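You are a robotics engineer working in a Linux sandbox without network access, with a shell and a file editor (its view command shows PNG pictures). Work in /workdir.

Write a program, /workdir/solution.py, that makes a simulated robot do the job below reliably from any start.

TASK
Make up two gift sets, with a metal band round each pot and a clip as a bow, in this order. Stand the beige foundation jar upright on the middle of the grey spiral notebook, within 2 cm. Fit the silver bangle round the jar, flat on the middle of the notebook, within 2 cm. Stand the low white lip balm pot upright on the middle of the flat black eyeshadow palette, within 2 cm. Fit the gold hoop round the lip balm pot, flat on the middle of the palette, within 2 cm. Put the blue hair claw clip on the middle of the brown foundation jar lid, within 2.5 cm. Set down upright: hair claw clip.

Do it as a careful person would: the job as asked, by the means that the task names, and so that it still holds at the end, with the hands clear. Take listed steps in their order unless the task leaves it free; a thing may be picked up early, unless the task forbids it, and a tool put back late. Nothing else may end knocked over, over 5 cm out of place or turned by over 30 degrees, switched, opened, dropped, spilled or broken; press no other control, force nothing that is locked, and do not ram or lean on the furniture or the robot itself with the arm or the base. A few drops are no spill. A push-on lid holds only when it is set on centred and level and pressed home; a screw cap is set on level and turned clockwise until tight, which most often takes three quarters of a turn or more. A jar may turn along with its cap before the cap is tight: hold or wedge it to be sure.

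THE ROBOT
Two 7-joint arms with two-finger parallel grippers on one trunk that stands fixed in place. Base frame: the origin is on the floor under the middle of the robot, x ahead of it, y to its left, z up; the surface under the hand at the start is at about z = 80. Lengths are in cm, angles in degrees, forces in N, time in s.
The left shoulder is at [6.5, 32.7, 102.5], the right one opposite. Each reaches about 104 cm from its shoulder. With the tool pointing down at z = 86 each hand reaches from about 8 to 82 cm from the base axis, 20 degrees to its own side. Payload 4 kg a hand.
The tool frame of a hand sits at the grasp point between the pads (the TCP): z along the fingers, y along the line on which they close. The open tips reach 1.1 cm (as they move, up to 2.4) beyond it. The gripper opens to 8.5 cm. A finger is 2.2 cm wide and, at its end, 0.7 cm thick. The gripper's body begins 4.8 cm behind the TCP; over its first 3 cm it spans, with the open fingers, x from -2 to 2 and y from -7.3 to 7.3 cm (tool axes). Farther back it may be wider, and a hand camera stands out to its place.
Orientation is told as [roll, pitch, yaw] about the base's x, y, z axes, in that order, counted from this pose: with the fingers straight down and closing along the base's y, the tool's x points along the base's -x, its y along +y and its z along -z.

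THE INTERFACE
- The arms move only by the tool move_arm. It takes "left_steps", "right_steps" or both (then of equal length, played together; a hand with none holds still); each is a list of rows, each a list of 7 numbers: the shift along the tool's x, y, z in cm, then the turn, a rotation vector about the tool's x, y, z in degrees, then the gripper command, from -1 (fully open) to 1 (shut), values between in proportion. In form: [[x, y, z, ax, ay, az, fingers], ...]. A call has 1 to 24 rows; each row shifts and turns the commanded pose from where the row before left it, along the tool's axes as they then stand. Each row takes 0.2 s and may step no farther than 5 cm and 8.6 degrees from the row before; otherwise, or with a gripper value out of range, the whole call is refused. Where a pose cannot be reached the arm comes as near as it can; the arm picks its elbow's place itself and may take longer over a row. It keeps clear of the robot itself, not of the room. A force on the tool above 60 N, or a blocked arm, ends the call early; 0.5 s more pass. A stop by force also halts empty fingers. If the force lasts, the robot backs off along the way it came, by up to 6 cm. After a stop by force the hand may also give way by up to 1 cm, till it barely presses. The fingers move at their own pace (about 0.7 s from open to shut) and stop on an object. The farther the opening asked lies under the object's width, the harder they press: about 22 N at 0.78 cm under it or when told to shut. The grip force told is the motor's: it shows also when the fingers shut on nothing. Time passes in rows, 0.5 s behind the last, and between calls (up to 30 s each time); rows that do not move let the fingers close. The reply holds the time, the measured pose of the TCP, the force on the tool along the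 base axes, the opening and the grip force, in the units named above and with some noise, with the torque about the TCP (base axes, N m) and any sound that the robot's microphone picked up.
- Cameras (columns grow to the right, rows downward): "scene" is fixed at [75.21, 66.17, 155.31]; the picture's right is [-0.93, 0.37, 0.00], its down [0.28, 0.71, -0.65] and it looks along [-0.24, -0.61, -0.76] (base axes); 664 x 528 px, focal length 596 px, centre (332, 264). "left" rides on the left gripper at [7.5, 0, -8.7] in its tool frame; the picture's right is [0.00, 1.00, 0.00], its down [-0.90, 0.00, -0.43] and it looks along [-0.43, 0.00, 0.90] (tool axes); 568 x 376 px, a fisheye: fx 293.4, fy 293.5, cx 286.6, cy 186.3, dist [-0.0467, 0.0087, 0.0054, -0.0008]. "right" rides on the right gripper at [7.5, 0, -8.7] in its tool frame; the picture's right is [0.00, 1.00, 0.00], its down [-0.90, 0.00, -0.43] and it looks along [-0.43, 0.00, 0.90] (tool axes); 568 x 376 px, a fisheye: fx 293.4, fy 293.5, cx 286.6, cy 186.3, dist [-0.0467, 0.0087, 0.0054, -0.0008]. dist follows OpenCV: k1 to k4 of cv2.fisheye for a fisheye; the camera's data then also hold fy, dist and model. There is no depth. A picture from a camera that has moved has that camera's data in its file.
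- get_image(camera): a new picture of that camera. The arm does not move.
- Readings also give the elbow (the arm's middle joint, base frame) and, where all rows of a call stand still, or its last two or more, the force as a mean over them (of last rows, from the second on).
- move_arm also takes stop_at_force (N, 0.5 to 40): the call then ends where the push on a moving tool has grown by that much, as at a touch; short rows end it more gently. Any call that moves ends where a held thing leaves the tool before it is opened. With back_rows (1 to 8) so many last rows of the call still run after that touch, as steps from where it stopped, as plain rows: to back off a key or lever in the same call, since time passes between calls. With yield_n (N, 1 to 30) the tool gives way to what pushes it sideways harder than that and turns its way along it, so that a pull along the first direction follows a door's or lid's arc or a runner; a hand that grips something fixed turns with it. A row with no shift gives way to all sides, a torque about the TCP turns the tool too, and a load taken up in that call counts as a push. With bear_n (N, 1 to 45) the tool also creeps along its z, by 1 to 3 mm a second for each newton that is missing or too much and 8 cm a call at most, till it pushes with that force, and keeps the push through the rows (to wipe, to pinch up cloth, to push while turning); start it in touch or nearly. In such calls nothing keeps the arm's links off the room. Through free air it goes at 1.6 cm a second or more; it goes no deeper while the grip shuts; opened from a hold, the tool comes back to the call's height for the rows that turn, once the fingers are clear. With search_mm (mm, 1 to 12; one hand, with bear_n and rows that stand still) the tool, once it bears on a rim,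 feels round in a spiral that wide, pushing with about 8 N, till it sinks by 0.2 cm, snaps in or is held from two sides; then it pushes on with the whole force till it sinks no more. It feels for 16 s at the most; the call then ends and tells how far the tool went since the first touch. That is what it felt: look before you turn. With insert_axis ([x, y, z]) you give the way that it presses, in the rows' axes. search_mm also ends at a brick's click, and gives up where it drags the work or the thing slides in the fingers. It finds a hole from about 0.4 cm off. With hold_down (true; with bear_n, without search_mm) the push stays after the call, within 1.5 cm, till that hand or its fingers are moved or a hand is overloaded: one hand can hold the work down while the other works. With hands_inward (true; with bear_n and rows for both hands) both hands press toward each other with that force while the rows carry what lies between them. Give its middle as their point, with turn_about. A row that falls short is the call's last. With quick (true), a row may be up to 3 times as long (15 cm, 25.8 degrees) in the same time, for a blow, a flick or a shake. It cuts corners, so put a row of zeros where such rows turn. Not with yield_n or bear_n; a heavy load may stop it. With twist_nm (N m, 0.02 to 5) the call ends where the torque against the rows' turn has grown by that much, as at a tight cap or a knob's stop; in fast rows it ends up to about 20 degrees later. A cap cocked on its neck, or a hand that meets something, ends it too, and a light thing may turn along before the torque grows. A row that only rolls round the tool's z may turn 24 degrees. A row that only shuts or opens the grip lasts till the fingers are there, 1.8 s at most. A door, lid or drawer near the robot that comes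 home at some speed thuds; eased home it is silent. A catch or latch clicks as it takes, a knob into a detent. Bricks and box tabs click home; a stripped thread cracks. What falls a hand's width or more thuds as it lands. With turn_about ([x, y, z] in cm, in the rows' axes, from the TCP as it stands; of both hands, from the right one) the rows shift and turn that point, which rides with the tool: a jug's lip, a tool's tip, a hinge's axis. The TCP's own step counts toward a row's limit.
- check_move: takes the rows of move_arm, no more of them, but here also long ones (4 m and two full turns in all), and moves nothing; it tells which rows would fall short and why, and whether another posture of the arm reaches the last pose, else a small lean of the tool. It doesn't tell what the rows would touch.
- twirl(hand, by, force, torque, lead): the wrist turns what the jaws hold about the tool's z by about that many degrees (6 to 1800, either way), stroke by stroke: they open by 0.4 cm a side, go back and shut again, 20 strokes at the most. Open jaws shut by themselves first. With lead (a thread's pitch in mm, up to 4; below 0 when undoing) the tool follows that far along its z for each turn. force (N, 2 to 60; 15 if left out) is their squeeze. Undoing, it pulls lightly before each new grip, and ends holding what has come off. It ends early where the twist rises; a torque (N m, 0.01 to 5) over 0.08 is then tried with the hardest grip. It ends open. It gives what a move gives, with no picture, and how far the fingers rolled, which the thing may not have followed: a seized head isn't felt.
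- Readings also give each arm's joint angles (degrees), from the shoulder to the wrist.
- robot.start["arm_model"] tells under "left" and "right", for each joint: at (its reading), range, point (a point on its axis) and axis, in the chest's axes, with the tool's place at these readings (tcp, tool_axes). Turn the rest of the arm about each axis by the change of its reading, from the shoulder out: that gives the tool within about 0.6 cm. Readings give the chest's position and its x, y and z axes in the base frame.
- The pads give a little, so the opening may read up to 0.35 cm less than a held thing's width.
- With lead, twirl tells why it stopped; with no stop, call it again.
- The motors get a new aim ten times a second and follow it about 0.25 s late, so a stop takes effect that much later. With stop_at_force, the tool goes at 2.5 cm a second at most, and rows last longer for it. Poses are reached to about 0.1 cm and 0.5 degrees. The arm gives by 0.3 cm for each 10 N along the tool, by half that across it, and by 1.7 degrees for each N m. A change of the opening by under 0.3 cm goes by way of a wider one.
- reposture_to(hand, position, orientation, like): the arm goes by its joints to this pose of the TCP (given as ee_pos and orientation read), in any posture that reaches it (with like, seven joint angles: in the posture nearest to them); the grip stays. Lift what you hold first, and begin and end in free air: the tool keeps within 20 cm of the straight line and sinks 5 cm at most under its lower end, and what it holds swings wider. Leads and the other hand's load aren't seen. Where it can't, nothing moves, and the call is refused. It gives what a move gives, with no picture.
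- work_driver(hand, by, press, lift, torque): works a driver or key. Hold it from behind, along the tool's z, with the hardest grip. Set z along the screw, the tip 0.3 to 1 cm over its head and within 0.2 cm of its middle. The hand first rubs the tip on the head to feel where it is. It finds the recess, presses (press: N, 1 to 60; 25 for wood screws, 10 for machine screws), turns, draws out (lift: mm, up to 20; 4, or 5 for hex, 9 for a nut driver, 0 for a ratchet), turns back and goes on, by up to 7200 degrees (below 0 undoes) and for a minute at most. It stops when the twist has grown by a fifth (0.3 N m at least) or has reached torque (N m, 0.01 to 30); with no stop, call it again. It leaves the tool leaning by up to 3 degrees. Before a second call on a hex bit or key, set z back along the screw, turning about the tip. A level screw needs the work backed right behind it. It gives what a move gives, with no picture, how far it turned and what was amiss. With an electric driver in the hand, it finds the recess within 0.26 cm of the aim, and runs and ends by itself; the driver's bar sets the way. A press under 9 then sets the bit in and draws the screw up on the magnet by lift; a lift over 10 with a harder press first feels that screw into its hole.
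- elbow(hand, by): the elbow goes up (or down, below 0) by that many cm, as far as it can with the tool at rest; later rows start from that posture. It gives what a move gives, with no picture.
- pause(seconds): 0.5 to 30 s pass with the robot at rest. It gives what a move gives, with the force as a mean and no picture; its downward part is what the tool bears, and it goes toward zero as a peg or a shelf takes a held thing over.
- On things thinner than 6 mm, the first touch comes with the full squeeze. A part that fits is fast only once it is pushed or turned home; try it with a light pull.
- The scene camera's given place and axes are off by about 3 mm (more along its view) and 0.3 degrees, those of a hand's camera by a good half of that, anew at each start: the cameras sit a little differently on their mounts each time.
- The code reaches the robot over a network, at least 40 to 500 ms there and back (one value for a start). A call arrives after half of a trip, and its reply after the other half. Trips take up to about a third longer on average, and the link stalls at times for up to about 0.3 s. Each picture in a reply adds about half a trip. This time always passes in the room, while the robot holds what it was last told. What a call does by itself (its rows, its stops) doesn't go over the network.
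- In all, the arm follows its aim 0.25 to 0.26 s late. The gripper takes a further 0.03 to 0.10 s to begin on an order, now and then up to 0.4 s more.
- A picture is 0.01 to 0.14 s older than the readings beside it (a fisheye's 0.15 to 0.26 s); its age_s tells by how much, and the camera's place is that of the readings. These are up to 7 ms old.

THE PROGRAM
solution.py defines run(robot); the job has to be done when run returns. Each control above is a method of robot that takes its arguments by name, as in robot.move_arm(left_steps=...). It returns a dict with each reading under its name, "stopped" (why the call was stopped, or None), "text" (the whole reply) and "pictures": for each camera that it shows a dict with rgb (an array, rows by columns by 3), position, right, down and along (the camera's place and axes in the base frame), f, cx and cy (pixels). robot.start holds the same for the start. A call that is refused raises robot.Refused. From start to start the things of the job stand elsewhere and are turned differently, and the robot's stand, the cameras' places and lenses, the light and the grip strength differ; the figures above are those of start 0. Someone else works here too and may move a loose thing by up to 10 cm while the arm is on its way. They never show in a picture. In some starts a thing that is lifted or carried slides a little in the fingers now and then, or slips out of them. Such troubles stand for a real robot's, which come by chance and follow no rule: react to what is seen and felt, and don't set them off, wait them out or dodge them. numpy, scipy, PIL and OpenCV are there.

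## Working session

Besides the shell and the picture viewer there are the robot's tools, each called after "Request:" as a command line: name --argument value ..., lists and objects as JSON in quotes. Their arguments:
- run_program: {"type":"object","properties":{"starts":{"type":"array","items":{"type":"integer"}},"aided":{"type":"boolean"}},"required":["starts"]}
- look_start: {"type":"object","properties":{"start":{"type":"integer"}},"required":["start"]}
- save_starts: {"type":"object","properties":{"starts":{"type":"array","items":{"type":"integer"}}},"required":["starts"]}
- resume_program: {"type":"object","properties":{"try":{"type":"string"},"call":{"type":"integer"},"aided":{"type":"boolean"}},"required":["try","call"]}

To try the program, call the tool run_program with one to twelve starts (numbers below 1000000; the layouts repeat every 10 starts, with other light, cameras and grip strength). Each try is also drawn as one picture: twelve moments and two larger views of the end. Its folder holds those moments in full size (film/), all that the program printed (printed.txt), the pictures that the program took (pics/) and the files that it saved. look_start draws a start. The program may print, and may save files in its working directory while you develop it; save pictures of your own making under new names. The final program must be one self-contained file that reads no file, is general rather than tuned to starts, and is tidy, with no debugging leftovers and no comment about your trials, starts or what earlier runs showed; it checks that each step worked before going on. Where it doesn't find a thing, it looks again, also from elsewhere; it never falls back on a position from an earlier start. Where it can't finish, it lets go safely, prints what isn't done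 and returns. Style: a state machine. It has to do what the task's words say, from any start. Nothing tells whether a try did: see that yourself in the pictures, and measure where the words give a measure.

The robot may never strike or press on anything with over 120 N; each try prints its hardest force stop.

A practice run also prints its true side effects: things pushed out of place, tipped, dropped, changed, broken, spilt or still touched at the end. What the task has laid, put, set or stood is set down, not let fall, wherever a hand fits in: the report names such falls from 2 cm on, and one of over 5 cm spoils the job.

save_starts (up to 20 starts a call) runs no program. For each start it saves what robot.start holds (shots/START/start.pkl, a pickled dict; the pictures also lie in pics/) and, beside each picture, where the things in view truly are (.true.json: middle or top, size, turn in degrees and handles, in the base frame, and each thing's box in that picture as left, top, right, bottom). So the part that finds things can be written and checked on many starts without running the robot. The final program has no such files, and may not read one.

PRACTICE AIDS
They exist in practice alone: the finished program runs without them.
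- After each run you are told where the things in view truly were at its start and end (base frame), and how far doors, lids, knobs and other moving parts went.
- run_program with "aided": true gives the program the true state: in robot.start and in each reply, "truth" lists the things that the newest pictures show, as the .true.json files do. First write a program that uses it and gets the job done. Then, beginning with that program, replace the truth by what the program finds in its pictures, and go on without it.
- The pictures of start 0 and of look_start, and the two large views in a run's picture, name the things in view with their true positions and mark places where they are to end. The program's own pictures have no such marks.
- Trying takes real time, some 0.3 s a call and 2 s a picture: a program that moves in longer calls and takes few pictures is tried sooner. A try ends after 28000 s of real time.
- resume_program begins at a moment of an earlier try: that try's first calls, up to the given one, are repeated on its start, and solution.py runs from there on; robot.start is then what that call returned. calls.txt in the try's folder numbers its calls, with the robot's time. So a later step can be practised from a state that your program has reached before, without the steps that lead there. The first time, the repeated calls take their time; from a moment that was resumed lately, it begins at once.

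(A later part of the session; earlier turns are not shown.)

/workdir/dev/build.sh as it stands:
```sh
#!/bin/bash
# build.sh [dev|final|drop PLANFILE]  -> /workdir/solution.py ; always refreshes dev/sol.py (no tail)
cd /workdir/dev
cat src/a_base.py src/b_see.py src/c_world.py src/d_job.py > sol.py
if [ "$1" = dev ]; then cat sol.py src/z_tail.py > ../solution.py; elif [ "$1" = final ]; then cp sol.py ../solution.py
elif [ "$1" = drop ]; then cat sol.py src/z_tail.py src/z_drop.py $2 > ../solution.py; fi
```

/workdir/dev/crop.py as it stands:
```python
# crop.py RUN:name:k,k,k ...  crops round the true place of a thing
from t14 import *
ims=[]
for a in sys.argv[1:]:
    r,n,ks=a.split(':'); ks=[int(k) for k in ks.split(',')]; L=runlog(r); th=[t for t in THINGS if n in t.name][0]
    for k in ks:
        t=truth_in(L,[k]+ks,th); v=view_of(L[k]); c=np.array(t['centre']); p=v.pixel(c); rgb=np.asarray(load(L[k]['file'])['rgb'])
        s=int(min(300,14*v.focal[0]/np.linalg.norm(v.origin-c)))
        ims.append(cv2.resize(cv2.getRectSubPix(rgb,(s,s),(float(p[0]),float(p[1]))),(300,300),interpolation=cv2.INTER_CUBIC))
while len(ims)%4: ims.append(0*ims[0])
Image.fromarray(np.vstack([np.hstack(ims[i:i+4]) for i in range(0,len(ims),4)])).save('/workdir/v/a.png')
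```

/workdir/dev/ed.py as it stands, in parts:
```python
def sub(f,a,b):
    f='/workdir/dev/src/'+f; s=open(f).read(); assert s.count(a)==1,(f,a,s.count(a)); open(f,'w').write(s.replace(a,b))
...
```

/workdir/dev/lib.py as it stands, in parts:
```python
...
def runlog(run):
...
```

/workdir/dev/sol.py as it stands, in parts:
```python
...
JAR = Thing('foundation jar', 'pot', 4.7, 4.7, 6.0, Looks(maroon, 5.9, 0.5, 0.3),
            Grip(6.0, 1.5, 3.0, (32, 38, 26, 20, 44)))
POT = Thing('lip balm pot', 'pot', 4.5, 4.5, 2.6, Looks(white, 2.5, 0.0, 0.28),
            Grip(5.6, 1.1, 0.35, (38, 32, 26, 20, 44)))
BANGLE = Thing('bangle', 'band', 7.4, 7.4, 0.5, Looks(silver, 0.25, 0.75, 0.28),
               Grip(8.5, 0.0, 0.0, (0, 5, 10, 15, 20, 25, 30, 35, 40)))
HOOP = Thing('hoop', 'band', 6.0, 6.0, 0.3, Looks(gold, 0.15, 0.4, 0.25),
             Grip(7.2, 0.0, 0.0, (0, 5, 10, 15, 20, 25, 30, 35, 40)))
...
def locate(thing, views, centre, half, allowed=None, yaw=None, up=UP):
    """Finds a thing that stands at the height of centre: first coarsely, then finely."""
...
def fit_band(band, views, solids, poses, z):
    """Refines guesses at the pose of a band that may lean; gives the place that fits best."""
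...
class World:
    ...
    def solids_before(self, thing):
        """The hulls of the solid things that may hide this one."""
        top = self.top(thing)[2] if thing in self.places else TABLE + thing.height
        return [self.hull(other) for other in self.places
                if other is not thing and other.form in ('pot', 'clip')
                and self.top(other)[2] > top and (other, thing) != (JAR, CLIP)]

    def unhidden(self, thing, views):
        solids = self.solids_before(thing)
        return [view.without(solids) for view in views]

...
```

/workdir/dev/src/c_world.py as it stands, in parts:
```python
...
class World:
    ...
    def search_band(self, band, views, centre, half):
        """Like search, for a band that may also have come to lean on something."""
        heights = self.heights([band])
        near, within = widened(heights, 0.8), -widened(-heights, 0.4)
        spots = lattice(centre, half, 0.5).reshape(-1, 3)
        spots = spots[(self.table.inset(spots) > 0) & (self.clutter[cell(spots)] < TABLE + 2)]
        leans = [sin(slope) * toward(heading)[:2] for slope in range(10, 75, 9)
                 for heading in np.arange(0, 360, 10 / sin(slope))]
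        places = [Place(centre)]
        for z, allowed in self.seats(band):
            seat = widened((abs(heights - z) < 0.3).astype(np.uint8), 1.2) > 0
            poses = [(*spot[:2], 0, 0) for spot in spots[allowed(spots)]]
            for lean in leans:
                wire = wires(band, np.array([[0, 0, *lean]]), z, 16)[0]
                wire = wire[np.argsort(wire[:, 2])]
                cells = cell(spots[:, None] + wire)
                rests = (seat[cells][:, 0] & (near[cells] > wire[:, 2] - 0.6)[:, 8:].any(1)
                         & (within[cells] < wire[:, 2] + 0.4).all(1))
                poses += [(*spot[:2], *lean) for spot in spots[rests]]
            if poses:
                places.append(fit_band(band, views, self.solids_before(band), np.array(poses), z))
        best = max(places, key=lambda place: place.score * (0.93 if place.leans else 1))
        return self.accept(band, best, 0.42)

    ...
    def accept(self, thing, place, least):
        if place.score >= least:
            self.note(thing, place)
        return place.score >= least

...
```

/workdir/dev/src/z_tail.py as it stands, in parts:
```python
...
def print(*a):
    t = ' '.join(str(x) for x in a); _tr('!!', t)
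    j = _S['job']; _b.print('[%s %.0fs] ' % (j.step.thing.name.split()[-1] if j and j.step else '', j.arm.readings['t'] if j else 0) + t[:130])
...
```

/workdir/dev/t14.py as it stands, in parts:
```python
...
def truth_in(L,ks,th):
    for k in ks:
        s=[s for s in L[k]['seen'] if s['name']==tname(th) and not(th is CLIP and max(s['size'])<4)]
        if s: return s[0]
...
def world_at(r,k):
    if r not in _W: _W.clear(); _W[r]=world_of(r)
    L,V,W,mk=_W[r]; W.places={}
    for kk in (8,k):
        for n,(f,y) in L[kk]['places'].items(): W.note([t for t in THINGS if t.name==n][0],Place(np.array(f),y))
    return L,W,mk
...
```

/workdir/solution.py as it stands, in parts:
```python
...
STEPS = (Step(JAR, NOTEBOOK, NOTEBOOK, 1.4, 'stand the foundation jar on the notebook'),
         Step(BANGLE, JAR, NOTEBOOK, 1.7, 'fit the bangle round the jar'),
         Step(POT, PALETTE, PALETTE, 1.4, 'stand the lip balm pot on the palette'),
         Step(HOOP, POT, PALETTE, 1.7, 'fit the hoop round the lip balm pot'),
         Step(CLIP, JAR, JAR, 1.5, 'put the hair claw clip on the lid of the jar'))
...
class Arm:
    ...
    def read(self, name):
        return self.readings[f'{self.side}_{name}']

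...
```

```bash
cd /workdir/dev; python3 crop.py 015_start54:hoop:50,51,52,53,54,55,56,57; python3 - <<'E'
from t14 import *
r='015_start54'
for ks in ([50,51,52],[54,55,56]):
    L,W,mk=world_at(r,ks[0]); th=HOOP; t=truth_in(L,ks,th); print(t); V=[mk(k) for k in ks]
    U=W.unhidden(th,V); c=W.places[POT].foot
    print('pot',W.places[POT], 'true pot', truth_in(L,ks,POT)['centre'])
    print(locate(th,U,c,1.5))
    p=np.array([[*t['centre'][:2],0,0]]*200)
    print(fit_band(th,V,W.solids_before(th),p,81.5))
E
```

```text
{'name': 'hoop earring', 'centre': [54.8, 7.3, 80.2], 'size': [6.0, 6.0, 0.3], 'yaw': -68.0, 'tilt': 0, 'foot_top_z': [80.0, 80.3]}
pot Place(foot=array([61.  , 13.71, 81.5 ]), yaw=-9.577140785065701, score=0.0, up=array([0., 0., 1.])) true pot [61.0, 13.6, 82.6]
Place(foot=array([60.65000153, 14.15999985, 81.5       ]), yaw=np.float64(0.0), score=0.07025181502103806, up=array([0., 0., 1.]))
Place(foot=array([54.83384835,  8.16844548, 81.5       ]), yaw=0.0, score=np.float32(0.41427907), up=array([0., 0., 1.]))
{'name': 'hoop earring', 'centre': [61.0, 13.6, 81.7], 'size': [6.0, 6.0, 0.3], 'yaw': -20.0, 'tilt': 0, 'foot_top_z': [81.5, 81.8]}
pot Place(foot=array([61.  , 13.71, 81.5 ]), yaw=-9.577140785065701, score=0.0, up=array([0., 0., 1.])) true pot [61.0, 13.6, 82.6]
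Place(foot=array([61.        , 13.71000004, 81.5       ]), yaw=np.float64(0.0), score=0.3535044491291046, up=array([0., 0., 1.]))
Place(foot=array([61.15588695, 13.72271811, 81.5       ]), yaw=0.0, score=np.float32(0.43275255), up=array([0., 0., 1.]))
```

View /workdir/v/a.png

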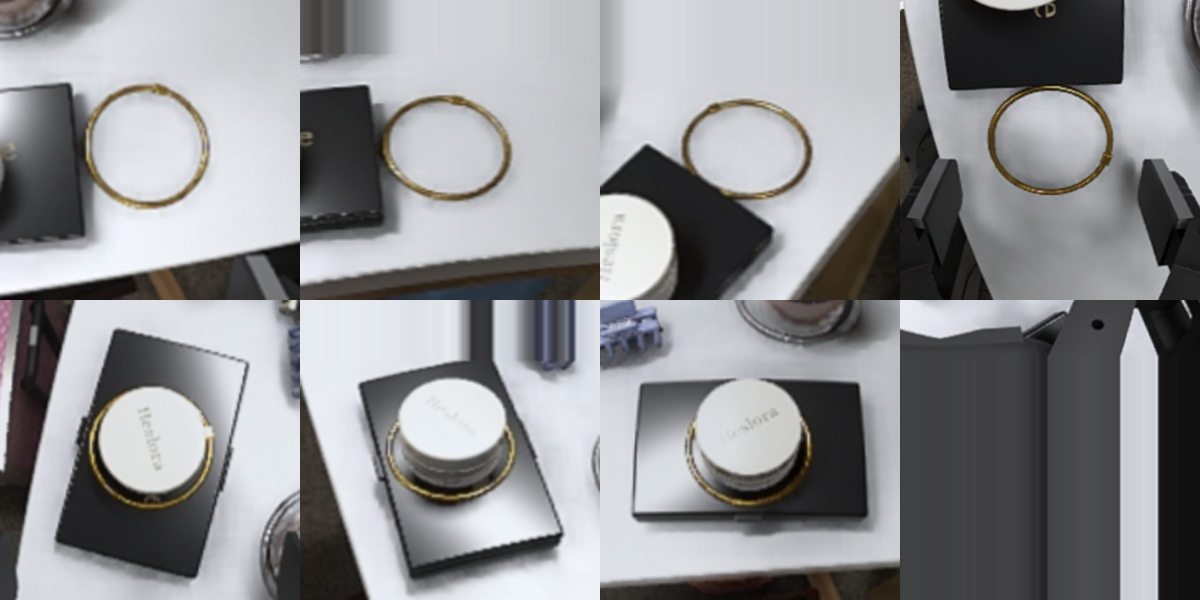

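```bash
cd /workdir/dev; cat > t18.py <<'E'
from t14 import *
from multiprocessing import Pool
def one(r):
    L=runlog(r); out=[]
    for host,band in ((JAR,BANGLE),(POT,HOOP)):
        for tag,present in (('check '+host.name,0),('check '+band.name,1)):
            ks=[k for k,e in enumerate(L) if e['tag']==tag][:1]
            if not ks or host.name not in L[ks[0]]['places']: continue
            _,W,mk=world_at(r,ks[0]); W.places.pop(band,None)
            p=locate(band,W.unhidden(band,[mk(k) for k in ks]),W.places[host].foot,1.3)
            out.append('%s%s %.2f'%(band.name[0],'+' if present else '-',p.score))
    return r+' '+' '.join(out)
if __name__=='__main__':
    R=[os.path.basename(d) for p in sys.argv[1:] for d in sorted(glob.glob('/workdir/runs/%s*'%p))]
    for l in Pool(2).imap(one,R): print(l,flush=True)
E
time python3 t18.py 011 012 014
```

```text
011_start21 b- 0.17 b+ 0.34 h- 0.10 h+ 0.40
011_start22 
011_start23 b- 0.17 b+ 0.30 h- 0.09 h+ 0.47
011_start24 b- 0.16 h- 0.09 h+ 0.42
011_start25 h- 0.09 h+ 0.34
011_start26 
011_start27 b- 0.15 b+ 0.27 h- 0.10 h+ 0.43
011_start28 b- 0.12 b+ 0.37 h- 0.10 h+ 0.42
011_start29 b- 0.15 b+ 0.34 h- 0.09 h+ 0.37
012_start30 b- 0.08 b+ 0.30 h- 0.14 h+ 0.24
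012_start31 b- 0.15 b+ 0.30 h- 0.10 h+ 0.19
012_start32 b- 0.11 b+ 0.30 h- 0.10 h+ 0.37
012_start33 b- 0.08 b+ 0.30 h- 0.09 h+ 0.28
012_start34 b- 0.14 b+ 0.29 h- 0.09 h+ 0.29
012_start35 b- 0.10 b+ 0.25 h- 0.09 h+ 0.28
012_start36 b- 0.11 b+ 0.34 h- 0.10 h+ 0.35
012_start37 b- 0.15 b+ 0.27 h- 0.12 h+ 0.43
012_start38 b- 0.11 b+ 0.26 h- 0.09 h+ 0.43
012_start39 b- 0.15 b+ 0.30 h- 0.10 h+ 0.41multiprocessing.pool.RemoteTraceback: 
"""
Traceback (most recent call last):
  File "/workdir/dev/t18.py", line 4, in one
    L=runlog(r); out=[]
  File "/workdir/dev/lib.py", line 48, in runlog
    log=json.load(open(f'/workdir/runs/{run}/log.json'))
                  ~~~~^^^^^^^^^^^^^^^^^^^^^^^^^^^^^^^^^
FileNotFoundError: [Errno 2] No such file or directory: '/workdir/runs/014_start48/log.json'
"""

The above exception was the direct cause of the following exception:

Traceback (most recent call last):
  File "/workdir/dev/t18.py", line 15, in <module>
    for l in Pool(2).imap(one,R): print(l,flush=True)
             ~~~~~~~~~~~~^^^^^^^
FileNotFoundError: [Errno 2] No such file or directory: '/workdir/runs/014_start48/log.json'

real	0m53.240s
user	1m29.949s
sys	0m6.607s
```

```bash
cd /workdir/dev; cat ed.py; cat > e25.py <<'E'
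from ed import *
sub('c_world.py','''        """Like search, for a band that may also have come to lean on something."""
        heights = self.heights([band])
''','''        """Like search, for a band that may also lie round its pot or lean on something."""
        pot = next(step.host for step in STEPS if step.thing is band)
        if pot in self.places:
            place = locate(band, self.unhidden(band, views), self.places[pot].foot, 1.2)
            if self.accept(band, place, 0.8 * band.looks.sure):
                return True
        heights = self.heights([band])
''')
E
python3 e25.py; ./build.sh dev; python3 -c "import ast;ast.parse(open('/workdir/solution.py').read())"
```

```text
def sub(f,a,b):
    f='/workdir/dev/src/'+f; s=open(f).read(); assert s.count(a)==1,(f,a,s.count(a)); open(f,'w').write(s.replace(a,b))
def between(f,a,b,new):
    f='/workdir/dev/src/'+f; s=open(f).read(); i=s.index(a); j=s.index(b,i); open(f,'w').write(s[:i]+new+s[j:])
```

Request:
run_program --starts '[60,61,62,63,64,65,66,67,68,69]' --aided true

```text
start 60: the program ran to its end; ended at 278 s after 151 calls; force stops 0; side effects: none; picture: runs/016_start60/film.png
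truly, at the start (base frame, cm): foundation jar middle [73.5, 33.9, 82.8], turned -120.0 degrees; spiral notebook middle [48.5, -1.7, 80.7], turned -135.0 degrees; bangle middle [63.3, 7.4, 80.2], turned -65.0 degrees; lip balm pot middle [71.6, 29.3, 81.1], turned -125.0 degrees; eyeshadow palette middle [54.9, 15.9, 80.4], turned 67.0 degrees; hoop earring middle [72.7, 2.1, 80.2], turned -64.0 degrees; hair claw clip middle [66.5, 16.6, 81.6], turned -125.0 degrees; foundation jar lid middle [73.5, 33.9, 84.7], turned -120.0 degrees; notebook cover middle [49.2, -1.8, 81.0], turned to -0.0 degrees (shut 0.0, open 180.0); eyeshadow palette lid middle [55.0, 15.9, 81.3], turned to -0.0 degrees (shut 0.0, open 120.0)
truly, at the end (base frame, cm): foundation jar middle [49.4, -1.8, 83.9], turned -169.0 degrees; spiral notebook middle [48.5, -1.7, 80.7], turned -135.0 degrees; bangle middle [49.5, -1.8, 81.3], turned -67.0 degrees; lip balm pot middle [55.1, 15.9, 82.6], turned -124.0 degrees; eyeshadow palette middle [54.9, 15.9, 80.4], turned 67.0 degrees; hoop earring middle [55.1, 15.9, 81.7], turned -65.0 degrees; hair claw clip middle [49.4, -1.0, 88.7], turned 171.0 degrees; foundation jar lid middle [49.4, -1.8, 85.8], turned -169.0 degrees; lip balm pot lid middle [55.1, 15.9, 83.6], turned -124.0 degrees; eyeshadow palette lid middle [55.0, 15.9, 81.3], turned to -0.0 degrees (shut 0.0, open 120.0); perfume bottle cap middle [67.2, 24.4, 85.9], turned -120.0 degrees; perfume bottle middle [67.2, 24.4, 83.1], turned -120.0 degrees; hair cream tube middle [75.7, 24.4, 96.7], turned -117.0 degrees; hair claw jaw middle [49.2, -2.3, 88.5], turned to -0.0 degrees (shut 0.0, open 50.0); hair claw clip middle [68.9, 20.1, 81.2], turned -147.0 degrees; hair claw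 jaw middle [69.4, 19.2, 80.9], turned to -0.0 degrees (shut 0.0, open 50.0)
truly, parts that move: notebook cover turns from 0 (shut) to 180 (open) degrees: -0 at the start, -0 to -0 on the way, -0 at the end; eyeshadow palette lid turns from 0 (shut) to 120 (open) degrees: -0 at the start, -0 to -0 on the way, -0 at the end; hair claw jaw turns from 0 (shut) to 50 (open) degrees: -0 at the start, -0 to -0 on the way, -0 at the end; hair claw jaw turns from 0 (shut) to 50 (open) degrees: -0 at the start, -0 to -0 on the way, -0 at the end; hair claw jaw turns from 0 (shut) to 50 (open) degrees: -0 at the start, -0 to -0 on the way, -0 at the end; hair claw jaw turns from 0 (shut) to 50 (open) degrees: -0 at the start, -0 to -0 on the way, -0 at the end; hair claw jaw turns from 0 (shut) to 50 (open) degrees: -0 at the start, -0 to -0 on the way, -0 at the end; trinket box lid turns from 0 (shut) to 110 (open) degrees: 21.8 at the start, 21.8 to 21.8 on the way, 21.8 at the end
[clip 278s] Both gift sets are made up.

start 61: the program ran to its end; ended at 308 s after 161 calls; force stops 0; side effects: none; picture: runs/016_start61/film.png
truly, at the start (base frame, cm): foundation jar middle [77.0, 37.4, 82.8], turned -120.0 degrees; spiral notebook middle [54.4, 1.8, 80.7], turned -139.0 degrees; bangle middle [82.3, 0.7, 80.2], turned 25.0 degrees; lip balm pot middle [75.1, 32.8, 81.1], turned -125.0 degrees; eyeshadow palette middle [59.0, 21.6, 80.4], turned -135.0 degrees; hoop earring middle [74.8, 9.9, 80.2], turned -29.0 degrees; hair claw clip middle [70.1, 20.1, 81.6], turned -125.0 degrees; foundation jar lid middle [77.0, 37.4, 84.7], turned -120.0 degrees; notebook cover middle [55.1, 1.6, 81.0], turned to -0.0 degrees (shut 0.0, open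 180.0); eyeshadow palette lid middle [59.0, 21.6, 81.3], turned to -0.0 degrees (shut 0.0, open 120.0); perfume bottle cap middle [70.7, 28.0, 85.9], turned -120.0 degrees; perfume bottle middle [70.7, 28.0, 83.1], turned -120.0 degrees; hair cream tube middle [79.2, 27.9, 96.7], turned -117.0 degrees
truly, at the end (base frame, cm): foundation jar middle [55.1, 1.9, 83.9], turned -172.0 degrees; spiral notebook middle [54.4, 1.8, 80.7], turned -139.0 degrees; bangle middle [55.3, 1.8, 81.3], turned 11.0 degrees; lip balm pot middle [59.5, 21.7, 82.6], turned -127.0 degrees; eyeshadow palette middle [59.1, 21.6, 80.4], turned -135.0 degrees; hoop earring middle [59.6, 21.7, 81.7], turned -30.0 degrees; hair claw clip middle [54.7, 2.8, 88.7], turned 177.0 degrees; foundation jar lid middle [55.1, 1.9, 85.8], turned -172.0 degrees; lip balm pot lid middle [59.5, 21.7, 83.6], turned -127.0 degrees; eyeshadow palette lid middle [59.0, 21.6, 81.3], turned to -0.0 degrees (shut 0.0, open 120.0); perfume bottle cap middle [70.7, 28.0, 85.9], turned -120.0 degrees; hair claw jaw middle [54.5, 1.5, 88.5], turned to -0.0 degrees (shut 0.0, open 50.0); perfume bottle middle [70.7, 28.0, 83.1], turned -120.0 degrees; hair cream tube middle [79.2, 27.9, 96.7], turned -117.0 degrees; hair claw clip middle [72.4, 23.6, 81.2], turned -147.0 degrees; notebook cover middle [55.1, 1.6, 81.0], turned to -0.0 degrees (shut 0.0, open 180.0)
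truly, parts that move: notebook cover turns from 0 (shut) to 180 (open) degrees: -0 at the start, -0 to -0 on the way, -0 at the end; eyeshadow palette lid turns from 0 (shut) to 120 (open) degrees: -0 at the start, -0 to -0 on the way, -0 at the end; hair claw jaw turns from 0 (shut) to 50 (open) degrees: -0 at the start, -0 to -0 on the way, -0 at the end; hair claw jaw turns from 0 (shut) to 50 (open) degrees: -0 at the start, -0 to -0 on the way, -0 at the end; hair claw jaw turns from 0 (shut) to 50 (open) degrees: -0 at the start, -0 to -0 on the way, -0 at the end; hair claw jaw turns from 0 (shut) to 50 (open) degrees: -0 at the start, -0 to -0 on the way, -0 at the end; hair claw jaw turns from 0 (shut) to 50 (open) degrees: -0 at the start, -0 to -0 on the way, -0 at the end; trinket box lid turns from 0 (shut) to 110 (open) degrees: 21.8 at the start, 21.8 to 21.8 on the way, 21.8 at the end
[clip 308s] Both gift sets are made up.

start 62: the program ran to its end; ended at 398 s after 183 calls; force stops 0; side effects: none; picture: runs/016_start62/film.png
truly, at the start (base frame, cm): foundation jar middle [77.0, 30.3, 82.8], turned -120.0 degrees; spiral notebook middle [52.0, -5.2, 80.7], turned -135.0 degrees; bangle middle [71.0, 3.4, 80.2], turned 124.0 degrees; lip balm pot middle [75.1, 25.7, 81.1], turned -125.0 degrees; eyeshadow palette middle [57.6, 9.8, 80.4], turned -46.0 degrees; hoop earring middle [80.5, -0.9, 80.2], turned 22.0 degrees; hair claw clip middle [70.1, 13.1, 81.6], turned -125.0 degrees; foundation jar lid middle [77.0, 30.3, 84.7], turned -120.0 degrees; notebook cover middle [52.7, -5.3, 81.0], turned to -0.0 degrees (shut 0.0, open 180.0); perfume bottle cap middle [70.7, 20.9, 85.9], turned -120.0 degrees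; eyeshadow palette lid middle [57.6, 9.8, 81.3], turned to -0.0 degrees (shut 0.0, open 120.0); perfume bottle middle [70.7, 20.9, 83.1], turned -120.0 degrees; hair cream tube middle [79.2, 20.8, 96.7], turned -117.0 degrees; lip balm pot lid middle [75.1, 25.7, 82.1], turned -125.0 degrees; hair claw clip middle [72.4, 16.5, 81.2], turned -147.0 degrees; hair claw jaw middle [71.1, 12.3, 81.4], turned to -0.0 degrees (shut 0.0, open 50.0)
truly, at the end (base frame, cm): foundation jar middle [53.1, -5.5, 83.9], turned -104.0 degrees; spiral notebook middle [52.0, -5.2, 80.7], turned -135.0 degrees; bangle middle [53.1, -5.4, 81.3], turned 121.0 degrees; lip balm pot middle [57.8, 9.9, 82.6], turned -123.0 degrees; eyeshadow palette middle [57.6, 9.8, 80.4], turned -46.0 degrees; hoop earring middle [57.6, 9.9, 81.7], turned 22.0 degrees; hair claw clip middle [53.5, -4.7, 88.7], turned 171.0 degrees; foundation jar lid middle [53.1, -5.5, 85.8], turned -104.0 degrees; lip balm pot lid middle [57.8, 9.9, 83.6], turned -123.0 degrees; eyeshadow palette lid middle [57.6, 9.8, 81.3], turned to -0.0 degrees (shut 0.0, open 120.0); perfume bottle cap middle [70.7, 20.9, 85.9], turned -120.0 degrees; hair claw jaw middle [53.2, -6.0, 88.5], turned to -0.0 degrees (shut 0.0, open 50.0); perfume bottle middle [70.7, 20.9, 83.1], turned -120.0 degrees; hair cream tube middle [79.2, 20.8, 96.7], turned -117.0 degrees; hair claw clip middle [72.4, 16.5, 81.2], turned -147.0 degrees; notebook cover middle [52.7, -5.3, 81.0], turned to -0.0 degrees (shut 0.0, open 180.0)
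truly, parts that move: notebook cover turns from 0 (shut) to 180 (open) degrees: -0 at the start, -0 to -0 on the way, -0 at the end; eyeshadow palette lid turns from 0 (shut) to 120 (open) degrees: -0 at the start, -0 to -0 on the way, -0 at the end; hair claw jaw turns from 0 (shut) to 50 (open) degrees: -0 at the start, -0 to -0 on the way, -0 at the end; hair claw jaw turns from 0 (shut) to 50 (open) degrees: -0 at the start, -0 to -0 on the way, -0 at the end; hair claw jaw turns from 0 (shut) to 50 (open) degrees: -0 at the start, -0 to -0 on the way, -0 at the end; hair claw jaw turns from 0 (shut) to 50 (open) degrees: -0 at the start, -0 to -0 on the way, -0 at the end; hair claw jaw turns from 0 (shut) to 50 (open) degrees: -0 at the start, -0 to -0 on the way, -0 at the end; trinket box lid turns from 0 (shut) to 110 (open) degrees: 21.8 at the start, 21.8 to 21.8 on the way, 21.8 at the end
[hoop 218s] Setback in APPROACH: the hoop is no longer where it was
[clip 398s] Both gift sets are made up.

start 63: the program ran to its end; ended at 363 s after 186 calls; force stops 0; side effects: none; picture: runs/016_start63/film.png
truly, at the start (base frame, cm): foundation jar middle [73.5, 33.9, 82.8], turned -120.0 degrees; spiral notebook middle [54.3, -7.5, 80.7], turned 48.0 degrees; bangle middle [60.5, 8.9, 80.2], turned 22.0 degrees; lip balm pot middle [71.6, 29.3, 81.1], turned -125.0 degrees; eyeshadow palette middle [55.5, 18.0, 80.4], turned -135.0 degrees; hoop earring middle [74.5, -0.4, 80.2], turned 15.0 degrees; hair claw clip middle [66.5, 16.6, 81.6], turned -125.0 degrees; foundation jar lid middle [73.5, 33.9, 84.7], turned -120.0 degrees; notebook cover middle [53.6, -7.4, 81.0], turned to -0.0 degrees (shut 0.0, open 180.0);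 eyeshadow palette lid middle [55.5, 18.1, 81.3], turned to -0.0 degrees (shut 0.0, open 120.0); perfume bottle cap middle [67.2, 24.4, 85.9], turned -120.0 degrees; perfume bottle middle [67.2, 24.4, 83.1], turned -120.0 degrees; hair cream tube middle [75.7, 24.4, 96.7], turned -117.0 degrees; lip balm pot lid middle [71.6, 29.3, 82.1], turned -125.0 degrees; hair claw clip middle [68.9, 20.1, 81.2], turned -147.0 degrees; hair claw jaw middle [67.6, 15.9, 81.4], turned to -0.0 degrees (shut 0.0, open 50.0)
truly, at the end (base frame, cm): foundation jar middle [53.3, -7.3, 83.9], turned -164.0 degrees; spiral notebook middle [54.4, -7.5, 80.7], turned 48.0 degrees; bangle middle [53.4, -7.3, 81.3], turned 20.0 degrees; lip balm pot middle [55.8, 18.4, 82.6], turned -126.0 degrees; eyeshadow palette middle [55.5, 18.0, 80.4], turned -135.0 degrees; hoop earring middle [55.6, 18.4, 81.7], turned 0.0 degrees; hair claw clip middle [54.0, -6.4, 88.7], turned 165.0 degrees; foundation jar lid middle [53.3, -7.3, 85.8], turned -164.0 degrees; lip balm pot lid middle [55.8, 18.4, 83.6], turned -126.0 degrees; eyeshadow palette lid middle [55.5, 18.1, 81.3], turned to -0.0 degrees (shut 0.0, open 120.0); perfume bottle cap middle [67.2, 24.4, 85.9], turned -120.0 degrees; perfume bottle middle [67.2, 24.4, 83.1], turned -120.0 degrees; hair cream tube middle [75.7, 24.4, 96.7], turned -117.0 degrees; hair claw jaw middle [53.6, -7.7, 88.5], turned to -0.0 degrees (shut 0.0, open 50.0); hair claw clip middle [68.9, 20.1, 81.2], turned -147.0 degrees; hair claw jaw middle [69.4, 19.2, 80.9], turned to -0.0 degrees (shut 0.0, open 50.0)
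truly, parts that move: notebook cover turns from 0 (shut) to 180 (open) degrees: -0 at the start, -0 to -0 on the way, -0 at the end; eyeshadow palette lid turns from 0 (shut) to 120 (open) degrees: -0 at the start, -0 to -0 on the way, -0 at the end; hair claw jaw turns from 0 (shut) to 50 (open) degrees: -0 at the start, -0 to -0 on the way, -0 at the end; hair claw jaw turns from 0 (shut) to 50 (open) degrees: -0 at the start, -0 to -0 on the way, -0 at the end; hair claw jaw turns from 0 (shut) to 50 (open) degrees: -0 at the start, -0 to -0 on the way, -0 at the end; hair claw jaw turns from 0 (shut) to 50 (open) degrees: -0 at the start, -0 to -0 on the way, -0 at the end; trinket box lid turns from 0 (shut) to 110 (open) degrees: 21.8 at the start, 21.8 to 21.8 on the way, 21.8 at the end; hair claw jaw turns from 0 (shut) to 50 (open) degrees: -0 at the start, -0 to -0 on the way, -0 at the end
[bangle 148s] Setback in PUT: the bangle has slipped out
[clip 362s] Both gift sets are made up.

start 64: the program ran to its end; ended at 307 s after 159 calls; force stops 0; side effects: none; picture: runs/016_start64/film.png
truly, at the start (base frame, cm): foundation jar middle [77.0, 30.3, 82.8], turned -120.0 degrees; spiral notebook middle [61.4, -14.3, 80.7], turned 132.0 degrees; bangle middle [65.8, 5.0, 80.2], turned -135.0 degrees; lip balm pot middle [75.1, 25.7, 81.1], turned -125.0 degrees; eyeshadow palette middle [61.1, 13.4, 80.4], turned -139.0 degrees; hoop earring middle [78.7, -1.8, 80.2], turned -32.0 degrees; hair claw clip middle [70.1, 13.1, 81.6], turned -125.0 degrees; foundation jar lid middle [77.0, 30.3, 84.7], turned -120.0 degrees; perfume bottle cap middle [70.7, 20.9, 85.9], turned -120.0 degrees; eyeshadow palette lid middle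 [61.1, 13.5, 81.3], turned to -0.0 degrees (shut 0.0, open 120.0); perfume bottle middle [70.7, 20.9, 83.1], turned -120.0 degrees; notebook cover middle [61.2, -15.0, 81.0], turned to -0.0 degrees (shut 0.0, open 180.0); hair cream tube middle [79.2, 20.8, 96.7], turned -117.0 degrees; lip balm pot lid middle [75.1, 25.7, 82.1], turned -125.0 degrees; hair claw clip middle [72.4, 16.5, 81.2], turned -147.0 degrees; hair claw jaw middle [71.1, 12.3, 81.4], turned to -0.0 degrees (shut 0.0, open 50.0)
truly, at the end (base frame, cm): foundation jar middle [61.4, -15.6, 83.9], turned -121.0 degrees; spiral notebook middle [61.4, -14.3, 80.7], turned 132.0 degrees; bangle middle [61.5, -15.6, 81.3], turned -137.0 degrees; lip balm pot middle [61.2, 13.4, 82.6], turned -125.0 degrees; eyeshadow palette middle [61.1, 13.4, 80.4], turned -139.0 degrees; hoop earring middle [61.2, 13.5, 81.7], turned -5.0 degrees; hair claw clip middle [61.3, -15.0, 88.7], turned 164.0 degrees; foundation jar lid middle [61.4, -15.6, 85.8], turned -121.0 degrees; lip balm pot lid middle [61.2, 13.4, 83.6], turned -125.0 degrees; eyeshadow palette lid middle [61.1, 13.5, 81.3], turned to -0.0 degrees (shut 0.0, open 120.0); perfume bottle cap middle [70.7, 20.9, 85.9], turned -120.0 degrees; perfume bottle middle [70.7, 20.9, 83.1], turned -120.0 degrees; hair claw jaw middle [60.9, -16.2, 88.5], turned to -0.0 degrees (shut 0.0, open 50.0); hair cream tube middle [79.2, 20.8, 96.7], turned -117.0 degrees; hair claw clip middle [72.4, 16.5, 81.2], turned -147.0 degrees; hair claw jaw middle [73.0, 15.6, 80.9], turned to -0.0 degrees (shut 0.0, open 50.0)
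truly, parts that move: eyeshadow palette lid turns from 0 (shut) to 120 (open) degrees: -0 at the start, -0 to -0 on the way, -0 at the end; notebook cover turns from 0 (shut) to 180 (open) degrees: -0 at the start, -0 to -0 on the way, -0 at the end; hair claw jaw turns from 0 (shut) to 50 (open) degrees: -0 at the start, -0 to -0 on the way, -0 at the end; hair claw jaw turns from 0 (shut) to 50 (open) degrees: -0 at the start, -0 to -0 on the way, -0 at the end; hair claw jaw turns from 0 (shut) to 50 (open) degrees: -0 at the start, -0 to -0 on the way, -0 at the end; hair claw jaw turns from 0 (shut) to 50 (open) degrees: -0 at the start, -0 to -0 on the way, -0 at the end; hair claw jaw turns from 0 (shut) to 50 (open) degrees: -0 at the start, -0 to -0 on the way, -0 at the end; trinket box lid turns from 0 (shut) to 110 (open) degrees: 21.8 at the start, 21.8 to 21.8 on the way, 21.8 at the end
[clip 307s] Both gift sets are made up.

start 65: the program ran to its end; ended at 425 s after 197 calls; force stops 0; side effects: none; picture: runs/016_start65/film.png
truly, at the start (base frame, cm): foundation jar middle [73.5, 33.9, 82.8], turned -120.0 degrees; spiral notebook middle [48.5, -1.7, 80.7], turned -135.0 degrees; bangle middle [60.6, 7.4, 80.2], turned 61.0 degrees; lip balm pot middle [71.6, 29.3, 81.1], turned -125.0 degrees; eyeshadow palette middle [55.5, 18.0, 80.4], turned -135.0 degrees; hoop earring middle [74.6, -4.9, 80.2], turned -166.0 degrees; hair claw clip middle [66.5, 16.6, 81.6], turned -125.0 degrees; foundation jar lid middle [73.5, 33.9, 84.7], turned -120.0 degrees; notebook cover middle [49.2, -1.8, 81.0], turned to -0.0 degrees (shut 0.0, open 180.0); eyeshadow palette lid middle [55.5, 18.1, 81.3], turned to -0.0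 degrees (shut 0.0, open 120.0); perfume bottle cap middle [67.2, 24.4, 85.9], turned -120.0 degrees; hair cream tube middle [75.7, 24.4, 96.7], turned -117.0 degrees; perfume bottle middle [67.2, 24.4, 83.1], turned -120.0 degrees; lip balm pot lid middle [71.6, 29.3, 82.1], turned -125.0 degrees; hair claw clip middle [68.9, 20.1, 81.2], turned -147.0 degrees; hair claw jaw middle [67.6, 15.9, 81.4], turned to -0.0 degrees (shut 0.0, open 50.0)
truly, at the end (base frame, cm): foundation jar middle [49.8, -2.3, 83.9], turned -104.0 degrees; spiral notebook middle [48.5, -1.7, 80.7], turned -135.0 degrees; bangle middle [49.9, -2.3, 81.3], turned 66.0 degrees; lip balm pot middle [55.2, 15.0, 82.6], turned -126.0 degrees; eyeshadow palette middle [55.2, 15.0, 80.4], turned -135.0 degrees; hoop earring middle [55.1, 15.0, 81.7], turned 167.0 degrees; hair claw clip middle [49.8, -1.9, 88.7], turned 170.0 degrees; foundation jar lid middle [49.8, -2.3, 85.8], turned -104.0 degrees; lip balm pot lid middle [55.2, 15.0, 83.6], turned -126.0 degrees; eyeshadow palette lid middle [55.2, 15.1, 81.3], turned to -0.0 degrees (shut 0.0, open 120.0); perfume bottle cap middle [67.2, 24.4, 85.9], turned -120.0 degrees; perfume bottle middle [67.2, 24.4, 83.1], turned -120.0 degrees; hair cream tube middle [75.7, 24.4, 96.7], turned -117.0 degrees; hair claw jaw middle [49.5, -3.2, 88.5], turned to -0.0 degrees (shut 0.0, open 50.0); hair claw clip middle [68.9, 20.1, 81.2], turned -147.0 degrees; hair claw jaw middle [69.4, 19.2, 80.9], turned to -0.0 degrees (shut 0.0, open 50.0)
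truly, parts that move: notebook cover turns from 0 (shut) to 180 (open) degrees: -0 at the start, -0 to -0 on the way, -0 at the end; eyeshadow palette lid turns from 0 (shut) to 120 (open) degrees: -0 at the start, -0 to -0 on the way, -0 at the end; hair claw jaw turns from 0 (shut) to 50 (open) degrees: -0 at the start, -0 to -0 on the way, -0 at the end; hair claw jaw turns from 0 (shut) to 50 (open) degrees: -0 at the start, -0 to -0 on the way, -0 at the end; hair claw jaw turns from 0 (shut) to 50 (open) degrees: -0 at the start, -0 to -0 on the way, -0 at the end; hair claw jaw turns from 0 (shut) to 50 (open) degrees: -0 at the start, -0 to -0 on the way, -0 at the end; hair claw jaw turns from 0 (shut) to 50 (open) degrees: -0 at the start, -0 to -0 on the way, -0 at the end; trinket box lid turns from 0 (shut) to 110 (open) degrees: 21.8 at the start, 21.8 to 21.8 on the way, 21.8 at the end
[bangle 142s] Setback in CARRY: stopped in row 3 (left hand): the held thing left the tool; the commanded pose is now the measured one
[clip 425s] Both gift sets are made up.

start 66: the program ran to its end; ended at 312 s after 162 calls; force stops 0; side effects: none; picture: runs/016_start66/film.png
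truly, at the start (base frame, cm): foundation jar middle [69.9, 37.4, 82.8], turned -120.0 degrees; spiral notebook middle [54.1, -8.6, 80.7], turned 50.0 degrees; bangle middle [64.3, 10.1, 80.2], turned -8.0 degrees; lip balm pot middle [68.0, 32.8, 81.1], turned -125.0 degrees; eyeshadow palette middle [51.8, 18.7, 80.4], turned -49.0 degrees; hoop earring middle [74.5, 0.6, 80.2], turned 141.0 degrees; hair claw clip middle [63.0, 20.2, 81.6], turned -125.0 degrees; foundation jar lid middle [69.9, 37.4, 84.7], turned -120.0 degrees; notebook cover middle [53.3, -8.5, 81.0], turned to -0.0 degrees (shut 0.0, open 180.0); eyeshadow palette lid middle [51.7, 18.7, 81.3], turned to -0.0 degrees (shut 0.0, open 120.0)
truly, at the end (base frame, cm): foundation jar middle [53.1, -8.4, 83.9], turned -167.0 degrees; spiral notebook middle [54.1, -8.6, 80.7], turned 50.0 degrees; bangle middle [53.4, -8.3, 81.3], turned -6.0 degrees; lip balm pot middle [51.7, 18.7, 82.6], turned -128.0 degrees; eyeshadow palette middle [51.8, 18.7, 80.4], turned -49.0 degrees; hoop earring middle [51.5, 18.9, 81.7], turned 143.0 degrees; hair claw clip middle [53.1, -7.5, 88.7], turned 159.0 degrees; foundation jar lid middle [53.1, -8.4, 85.8], turned -167.0 degrees; lip balm pot lid middle [51.7, 18.7, 83.6], turned -128.0 degrees; eyeshadow palette lid middle [51.7, 18.7, 81.3], turned to -0.0 degrees (shut 0.0, open 120.0); perfume bottle cap middle [63.6, 28.0, 85.9], turned -120.0 degrees; hair cream tube middle [72.1, 27.9, 96.7], turned -117.0 degrees; perfume bottle middle [63.6, 28.0, 83.1], turned -120.0 degrees; hair claw clip middle [65.4, 23.6, 81.2], turned -147.0 degrees; hair claw jaw middle [52.6, -8.7, 88.5], turned to -0.0 degrees (shut 0.0, open 50.0); hair claw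 jaw middle [65.9, 22.7, 80.9], turned to -0.0 degrees (shut 0.0, open 50.0)
truly, parts that move: notebook cover turns from 0 (shut) to 180 (open) degrees: -0 at the start, -0 to -0 on the way, -0 at the end; eyeshadow palette lid turns from 0 (shut) to 120 (open) degrees: -0 at the start, -0 to -0 on the way, -0 at the end; hair claw jaw turns from 0 (shut) to 50 (open) degrees: -0 at the start, -0 to -0 on the way, -0 at the end; hair claw jaw turns from 0 (shut) to 50 (open) degrees: -0 at the start, -0 to -0 on the way, -0 at the end; hair claw jaw turns from 0 (shut) to 50 (open) degrees: -0 at the start, -0 to -0 on the way, -0 at the end; hair claw jaw turns from 0 (shut) to 50 (open) degrees: -0 at the start, -0 to -0 on the way, -0 at the end; hair claw jaw turns from 0 (shut) to 50 (open) degrees: -0 at the start, -0 to -0 on the way, -0 at the end; trinket box lid turns from 0 (shut) to 110 (open) degrees: 21.8 at the start, 21.8 to 21.8 on the way, 21.8 at the end
[clip 312s] Both gift sets are made up.

start 67: the program ran to its end; ended at 325 s after 165 calls; force stops 0; side effects: none; picture: runs/016_start67/film.png
truly, at the start (base frame, cm): foundation jar middle [77.0, 37.4, 82.8], turned -120.0 degrees; spiral notebook middle [52.0, 1.9, 80.7], turned -135.0 degrees; bangle middle [76.9, -2.6, 80.2], turned 167.0 degrees; lip balm pot middle [75.1, 32.8, 81.1], turned -125.0 degrees; eyeshadow palette middle [59.3, 19.8, 80.4], turned 35.0 degrees; hoop earring middle [66.5, 12.5, 80.2], turned 96.0 degrees; hair claw clip middle [70.1, 20.1, 81.6], turned -125.0 degrees; foundation jar lid middle [77.0, 37.4, 84.7], turned -120.0 degrees; notebook cover middle [52.7, 1.7, 81.0], turned to -0.0 degrees (shut 0.0, open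 180.0); eyeshadow palette lid middle [59.3, 19.8, 81.3], turned to -0.0 degrees (shut 0.0, open 120.0); perfume bottle cap middle [70.7, 28.0, 85.9], turned -120.0 degrees; perfume bottle middle [70.7, 28.0, 83.1], turned -120.0 degrees; hair cream tube middle [79.2, 27.9, 96.7], turned -117.0 degrees; lip balm pot lid middle [75.1, 32.8, 82.1], turned -125.0 degrees
truly, at the end (base frame, cm): foundation jar middle [53.0, 1.7, 83.9], turned -169.0 degrees; spiral notebook middle [52.0, 1.9, 80.7], turned -135.0 degrees; bangle middle [53.0, 1.8, 81.3], turned 127.0 degrees; lip balm pot middle [59.5, 19.8, 82.6], turned -124.0 degrees; eyeshadow palette middle [59.3, 19.8, 80.4], turned 35.0 degrees; hoop earring middle [59.5, 19.8, 81.7], turned 97.0 degrees; hair claw clip middle [53.1, 2.3, 88.7], turned 172.0 degrees; foundation jar lid middle [53.0, 1.7, 85.8], turned -169.0 degrees; lip balm pot lid middle [59.5, 19.8, 83.6], turned -124.0 degrees; eyeshadow palette lid middle [59.3, 19.8, 81.3], turned to -0.0 degrees (shut 0.0, open 120.0); perfume bottle cap middle [70.7, 28.0, 85.9], turned -120.0 degrees; hair claw jaw middle [52.9, 1.0, 88.5], turned to -0.0 degrees (shut 0.0, open 50.0); perfume bottle middle [70.7, 28.0, 83.1], turned -120.0 degrees; hair cream tube middle [79.2, 27.9, 96.7], turned -117.0 degrees; notebook cover middle [52.7, 1.7, 81.0], turned to -0.0 degrees (shut 0.0, open 180.0); hair claw clip middle [72.4, 23.6, 81.2], turned -147.0 degrees
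truly, parts that move: notebook cover turns from 0 (shut) to 180 (open) degrees: -0 at the start, -0 to -0 on the way, -0 at the end; eyeshadow palette lid turns from 0 (shut) to 120 (open) degrees: -0 at the start, -0 to -0 on the way, -0 at the end; hair claw jaw turns from 0 (shut) to 50 (open) degrees: -0 at the start, -0 to -0 on the way, -0 at the end; hair claw jaw turns from 0 (shut) to 50 (open) degrees: -0 at the start, -0 to -0 on the way, -0 at the end; hair claw jaw turns from 0 (shut) to 50 (open) degrees: -0 at the start, -0 to -0 on the way, -0 at the end; hair claw jaw turns from 0 (shut) to 50 (open) degrees: -0 at the start, -0 to -0 on the way, -0 at the end; hair claw jaw turns from 0 (shut) to 50 (open) degrees: -0 at the start, -0 to -0 on the way, -0 at the end; trinket box lid turns from 0 (shut) to 110 (open) degrees: 21.8 at the start, 21.8 to 21.8 on the way, 21.8 at the end
[clip 325s] Both gift sets are made up.

start 68: the program ran to its end; ended at 532 s after 233 calls; force stops 0; side effects: none; picture: runs/016_start68/film.png
truly, at the start (base frame, cm): foundation jar middle [73.5, 33.9, 82.8], turned -120.0 degrees; spiral notebook middle [48.5, -1.7, 80.7], turned -135.0 degrees; bangle middle [69.7, -7.1, 80.2], turned -26.0 degrees; lip balm pot middle [71.6, 29.3, 81.1], turned -125.0 degrees; eyeshadow palette middle [55.5, 18.0, 80.4], turned -135.0 degrees; hoop earring middle [77.3, -0.8, 80.2], turned -175.0 degrees; hair claw clip middle [66.5, 16.6, 81.6], turned -125.0 degrees; foundation jar lid middle [73.5, 33.9, 84.7], turned -120.0 degrees; notebook cover middle [49.2, -1.8, 81.0], turned to -0.0 degrees (shut 0.0, open 180.0); eyeshadow palette lid middle [55.5, 18.1, 81.3], turned to -0.0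 degrees (shut 0.0, open 120.0); perfume bottle cap middle [67.2, 24.4, 85.9], turned -120.0 degrees; hair cream tube middle [75.7, 24.4, 96.7], turned -117.0 degrees; perfume bottle middle [67.2, 24.4, 83.1], turned -120.0 degrees; lip balm pot lid middle [71.6, 29.3, 82.1], turned -125.0 degrees; hair claw clip middle [68.9, 20.1, 81.2], turned -147.0 degrees; hair claw jaw middle [67.6, 15.9, 81.4], turned to -0.0 degrees (shut 0.0, open 50.0)
truly, at the end (base frame, cm): foundation jar middle [49.1, -1.8, 83.9], turned -103.0 degrees; spiral notebook middle [48.5, -1.7, 80.7], turned -135.0 degrees; bangle middle [49.2, -2.1, 81.3], turned -59.0 degrees; lip balm pot middle [55.6, 18.1, 82.6], turned -127.0 degrees; eyeshadow palette middle [55.5, 18.0, 80.4], turned -135.0 degrees; hoop earring middle [55.8, 18.2, 81.7], turned -173.0 degrees; hair claw clip middle [49.1, -1.1, 88.7], turned 167.0 degrees; foundation jar lid middle [49.1, -1.8, 85.8], turned -103.0 degrees; lip balm pot lid middle [55.6, 18.1, 83.6], turned -127.0 degrees; eyeshadow palette lid middle [55.5, 18.0, 81.3], turned to -0.0 degrees (shut 0.0, open 120.0); perfume bottle cap middle [67.2, 24.4, 85.9], turned -120.0 degrees; perfume bottle middle [67.2, 24.4, 83.1], turned -120.0 degrees; hair cream tube middle [75.7, 24.4, 96.7], turned -117.0 degrees; hair claw jaw middle [48.7, -2.3, 88.5], turned to -0.0 degrees (shut 0.0, open 50.0); hair claw clip middle [68.9, 20.1, 81.2], turned -147.0 degrees; hair claw jaw middle [69.4, 19.2, 80.9], turned to -0.0 degrees (shut 0.0, open 50.0)
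truly, parts that move: notebook cover turns from 0 (shut) to 180 (open) degrees: -0 at the start, -0 to -0 on the way, -0 at the end; eyeshadow palette lid turns from 0 (shut) to 120 (open) degrees: -0 at the start, -0 to -0 on the way, -0 at the end; hair claw jaw turns from 0 (shut) to 50 (open) degrees: -0 at the start, -0 to -0 on the way, -0 at the end; hair claw jaw turns from 0 (shut) to 50 (open) degrees: -0 at the start, -0 to -0 on the way, -0 at the end; hair claw jaw turns from 0 (shut) to 50 (open) degrees: -0 at the start, -0 to -0 on the way, -0 at the end; hair claw jaw turns from 0 (shut) to 50 (open) degrees: -0 at the start, -0 to -0 on the way, -0 at the end; hair claw jaw turns from 0 (shut) to 50 (open) degrees: -0 at the start, -0 to -0 on the way, -0 at the end; trinket box lid turns from 0 (shut) to 110 (open) degrees: 21.8 at the start, 21.8 to 21.8 on the way, 21.8 at the end
[hoop 243s] Setback in APPROACH: the hoop is no longer where it was
[clip 532s] Both gift sets are made up.

start 69: the program ran to its end; ended at 299 s after 162 calls; force stops 0; side effects: none; picture: runs/016_start69/film.png
truly, at the start (base frame, cm): foundation jar middle [73.5, 33.9, 82.8], turned -120.0 degrees; spiral notebook middle [56.8, -9.9, 80.7], turned 131.0 degrees; bangle middle [66.7, 5.5, 80.2], turned 53.0 degrees; lip balm pot middle [71.6, 29.3, 81.1], turned -125.0 degrees; eyeshadow palette middle [55.5, 18.0, 80.4], turned -135.0 degrees; hoop earring middle [75.6, -2.6, 80.2], turned 5.0 degrees; hair claw clip middle [66.5, 16.6, 81.6], turned -125.0 degrees; foundation jar lid middle [73.5, 33.9, 84.7], turned -120.0 degrees; notebook cover middle [56.6, -10.6, 81.0], turned to -0.0 degrees (shut 0.0, open 180.0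); eyeshadow palette lid middle [55.5, 18.1, 81.3], turned to -0.0 degrees (shut 0.0, open 120.0)
truly, at the end (base frame, cm): foundation jar middle [56.8, -10.3, 83.9], turned -160.0 degrees; spiral notebook middle [56.8, -9.9, 80.7], turned 131.0 degrees; bangle middle [56.8, -10.2, 81.3], turned 50.0 degrees; lip balm pot middle [55.9, 18.1, 82.6], turned -127.0 degrees; eyeshadow palette middle [55.6, 18.0, 80.4], turned -135.0 degrees; hoop earring middle [55.9, 18.0, 81.7], turned -10.0 degrees; hair claw clip middle [56.7, -9.6, 88.7], turned 164.0 degrees; foundation jar lid middle [56.8, -10.3, 85.8], turned -160.0 degrees; lip balm pot lid middle [55.9, 18.1, 83.6], turned -127.0 degrees; eyeshadow palette lid middle [55.5, 18.0, 81.3], turned to -0.0 degrees (shut 0.0, open 120.0); perfume bottle cap middle [67.2, 24.4, 85.9], turned -120.0 degrees; perfume bottle middle [67.2, 24.4, 83.1], turned -120.0 degrees; hair cream tube middle [75.7, 24.4, 96.7], turned -117.0 degrees; hair claw jaw middle [56.4, -10.8, 88.5], turned to -0.0 degrees (shut 0.0, open 50.0); hair claw clip middle [68.9, 20.1, 81.2], turned -147.0 degrees; hair claw jaw middle [69.4, 19.2, 80.9], turned to -0.0 degrees (shut 0.0, open 50.0)
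truly, parts that move: notebook cover turns from 0 (shut) to 180 (open) degrees: -0 at the start, -0 to -0 on the way, -0 at the end; eyeshadow palette lid turns from 0 (shut) to 120 (open) degrees: -0 at the start, -0 to -0 on the way, -0 at the end; hair claw jaw turns from 0 (shut) to 50 (open) degrees: -0 at the start, -0 to -0 on the way, -0 at the end; hair claw jaw turns from 0 (shut) to 50 (open) degrees: -0 at the start, -0 to -0 on the way, -0 at the end; hair claw jaw turns from 0 (shut) to 50 (open) degrees: -0 at the start, -0 to -0 on the way, -0 at the end; hair claw jaw turns from 0 (shut) to 50 (open) degrees: -0 at the start, -0 to -0 on the way, -0 at the end; trinket box lid turns from 0 (shut) to 110 (open) degrees: 21.8 at the start, 21.8 to 21.8 on the way, 21.8 at the end; hair cream tube flip lid turns from 0 (shut) to 150 (open) degrees: -0 at the start, -0 to -0 on the way, -0 at the end
[clip 299s] Both gift sets are made up.
```

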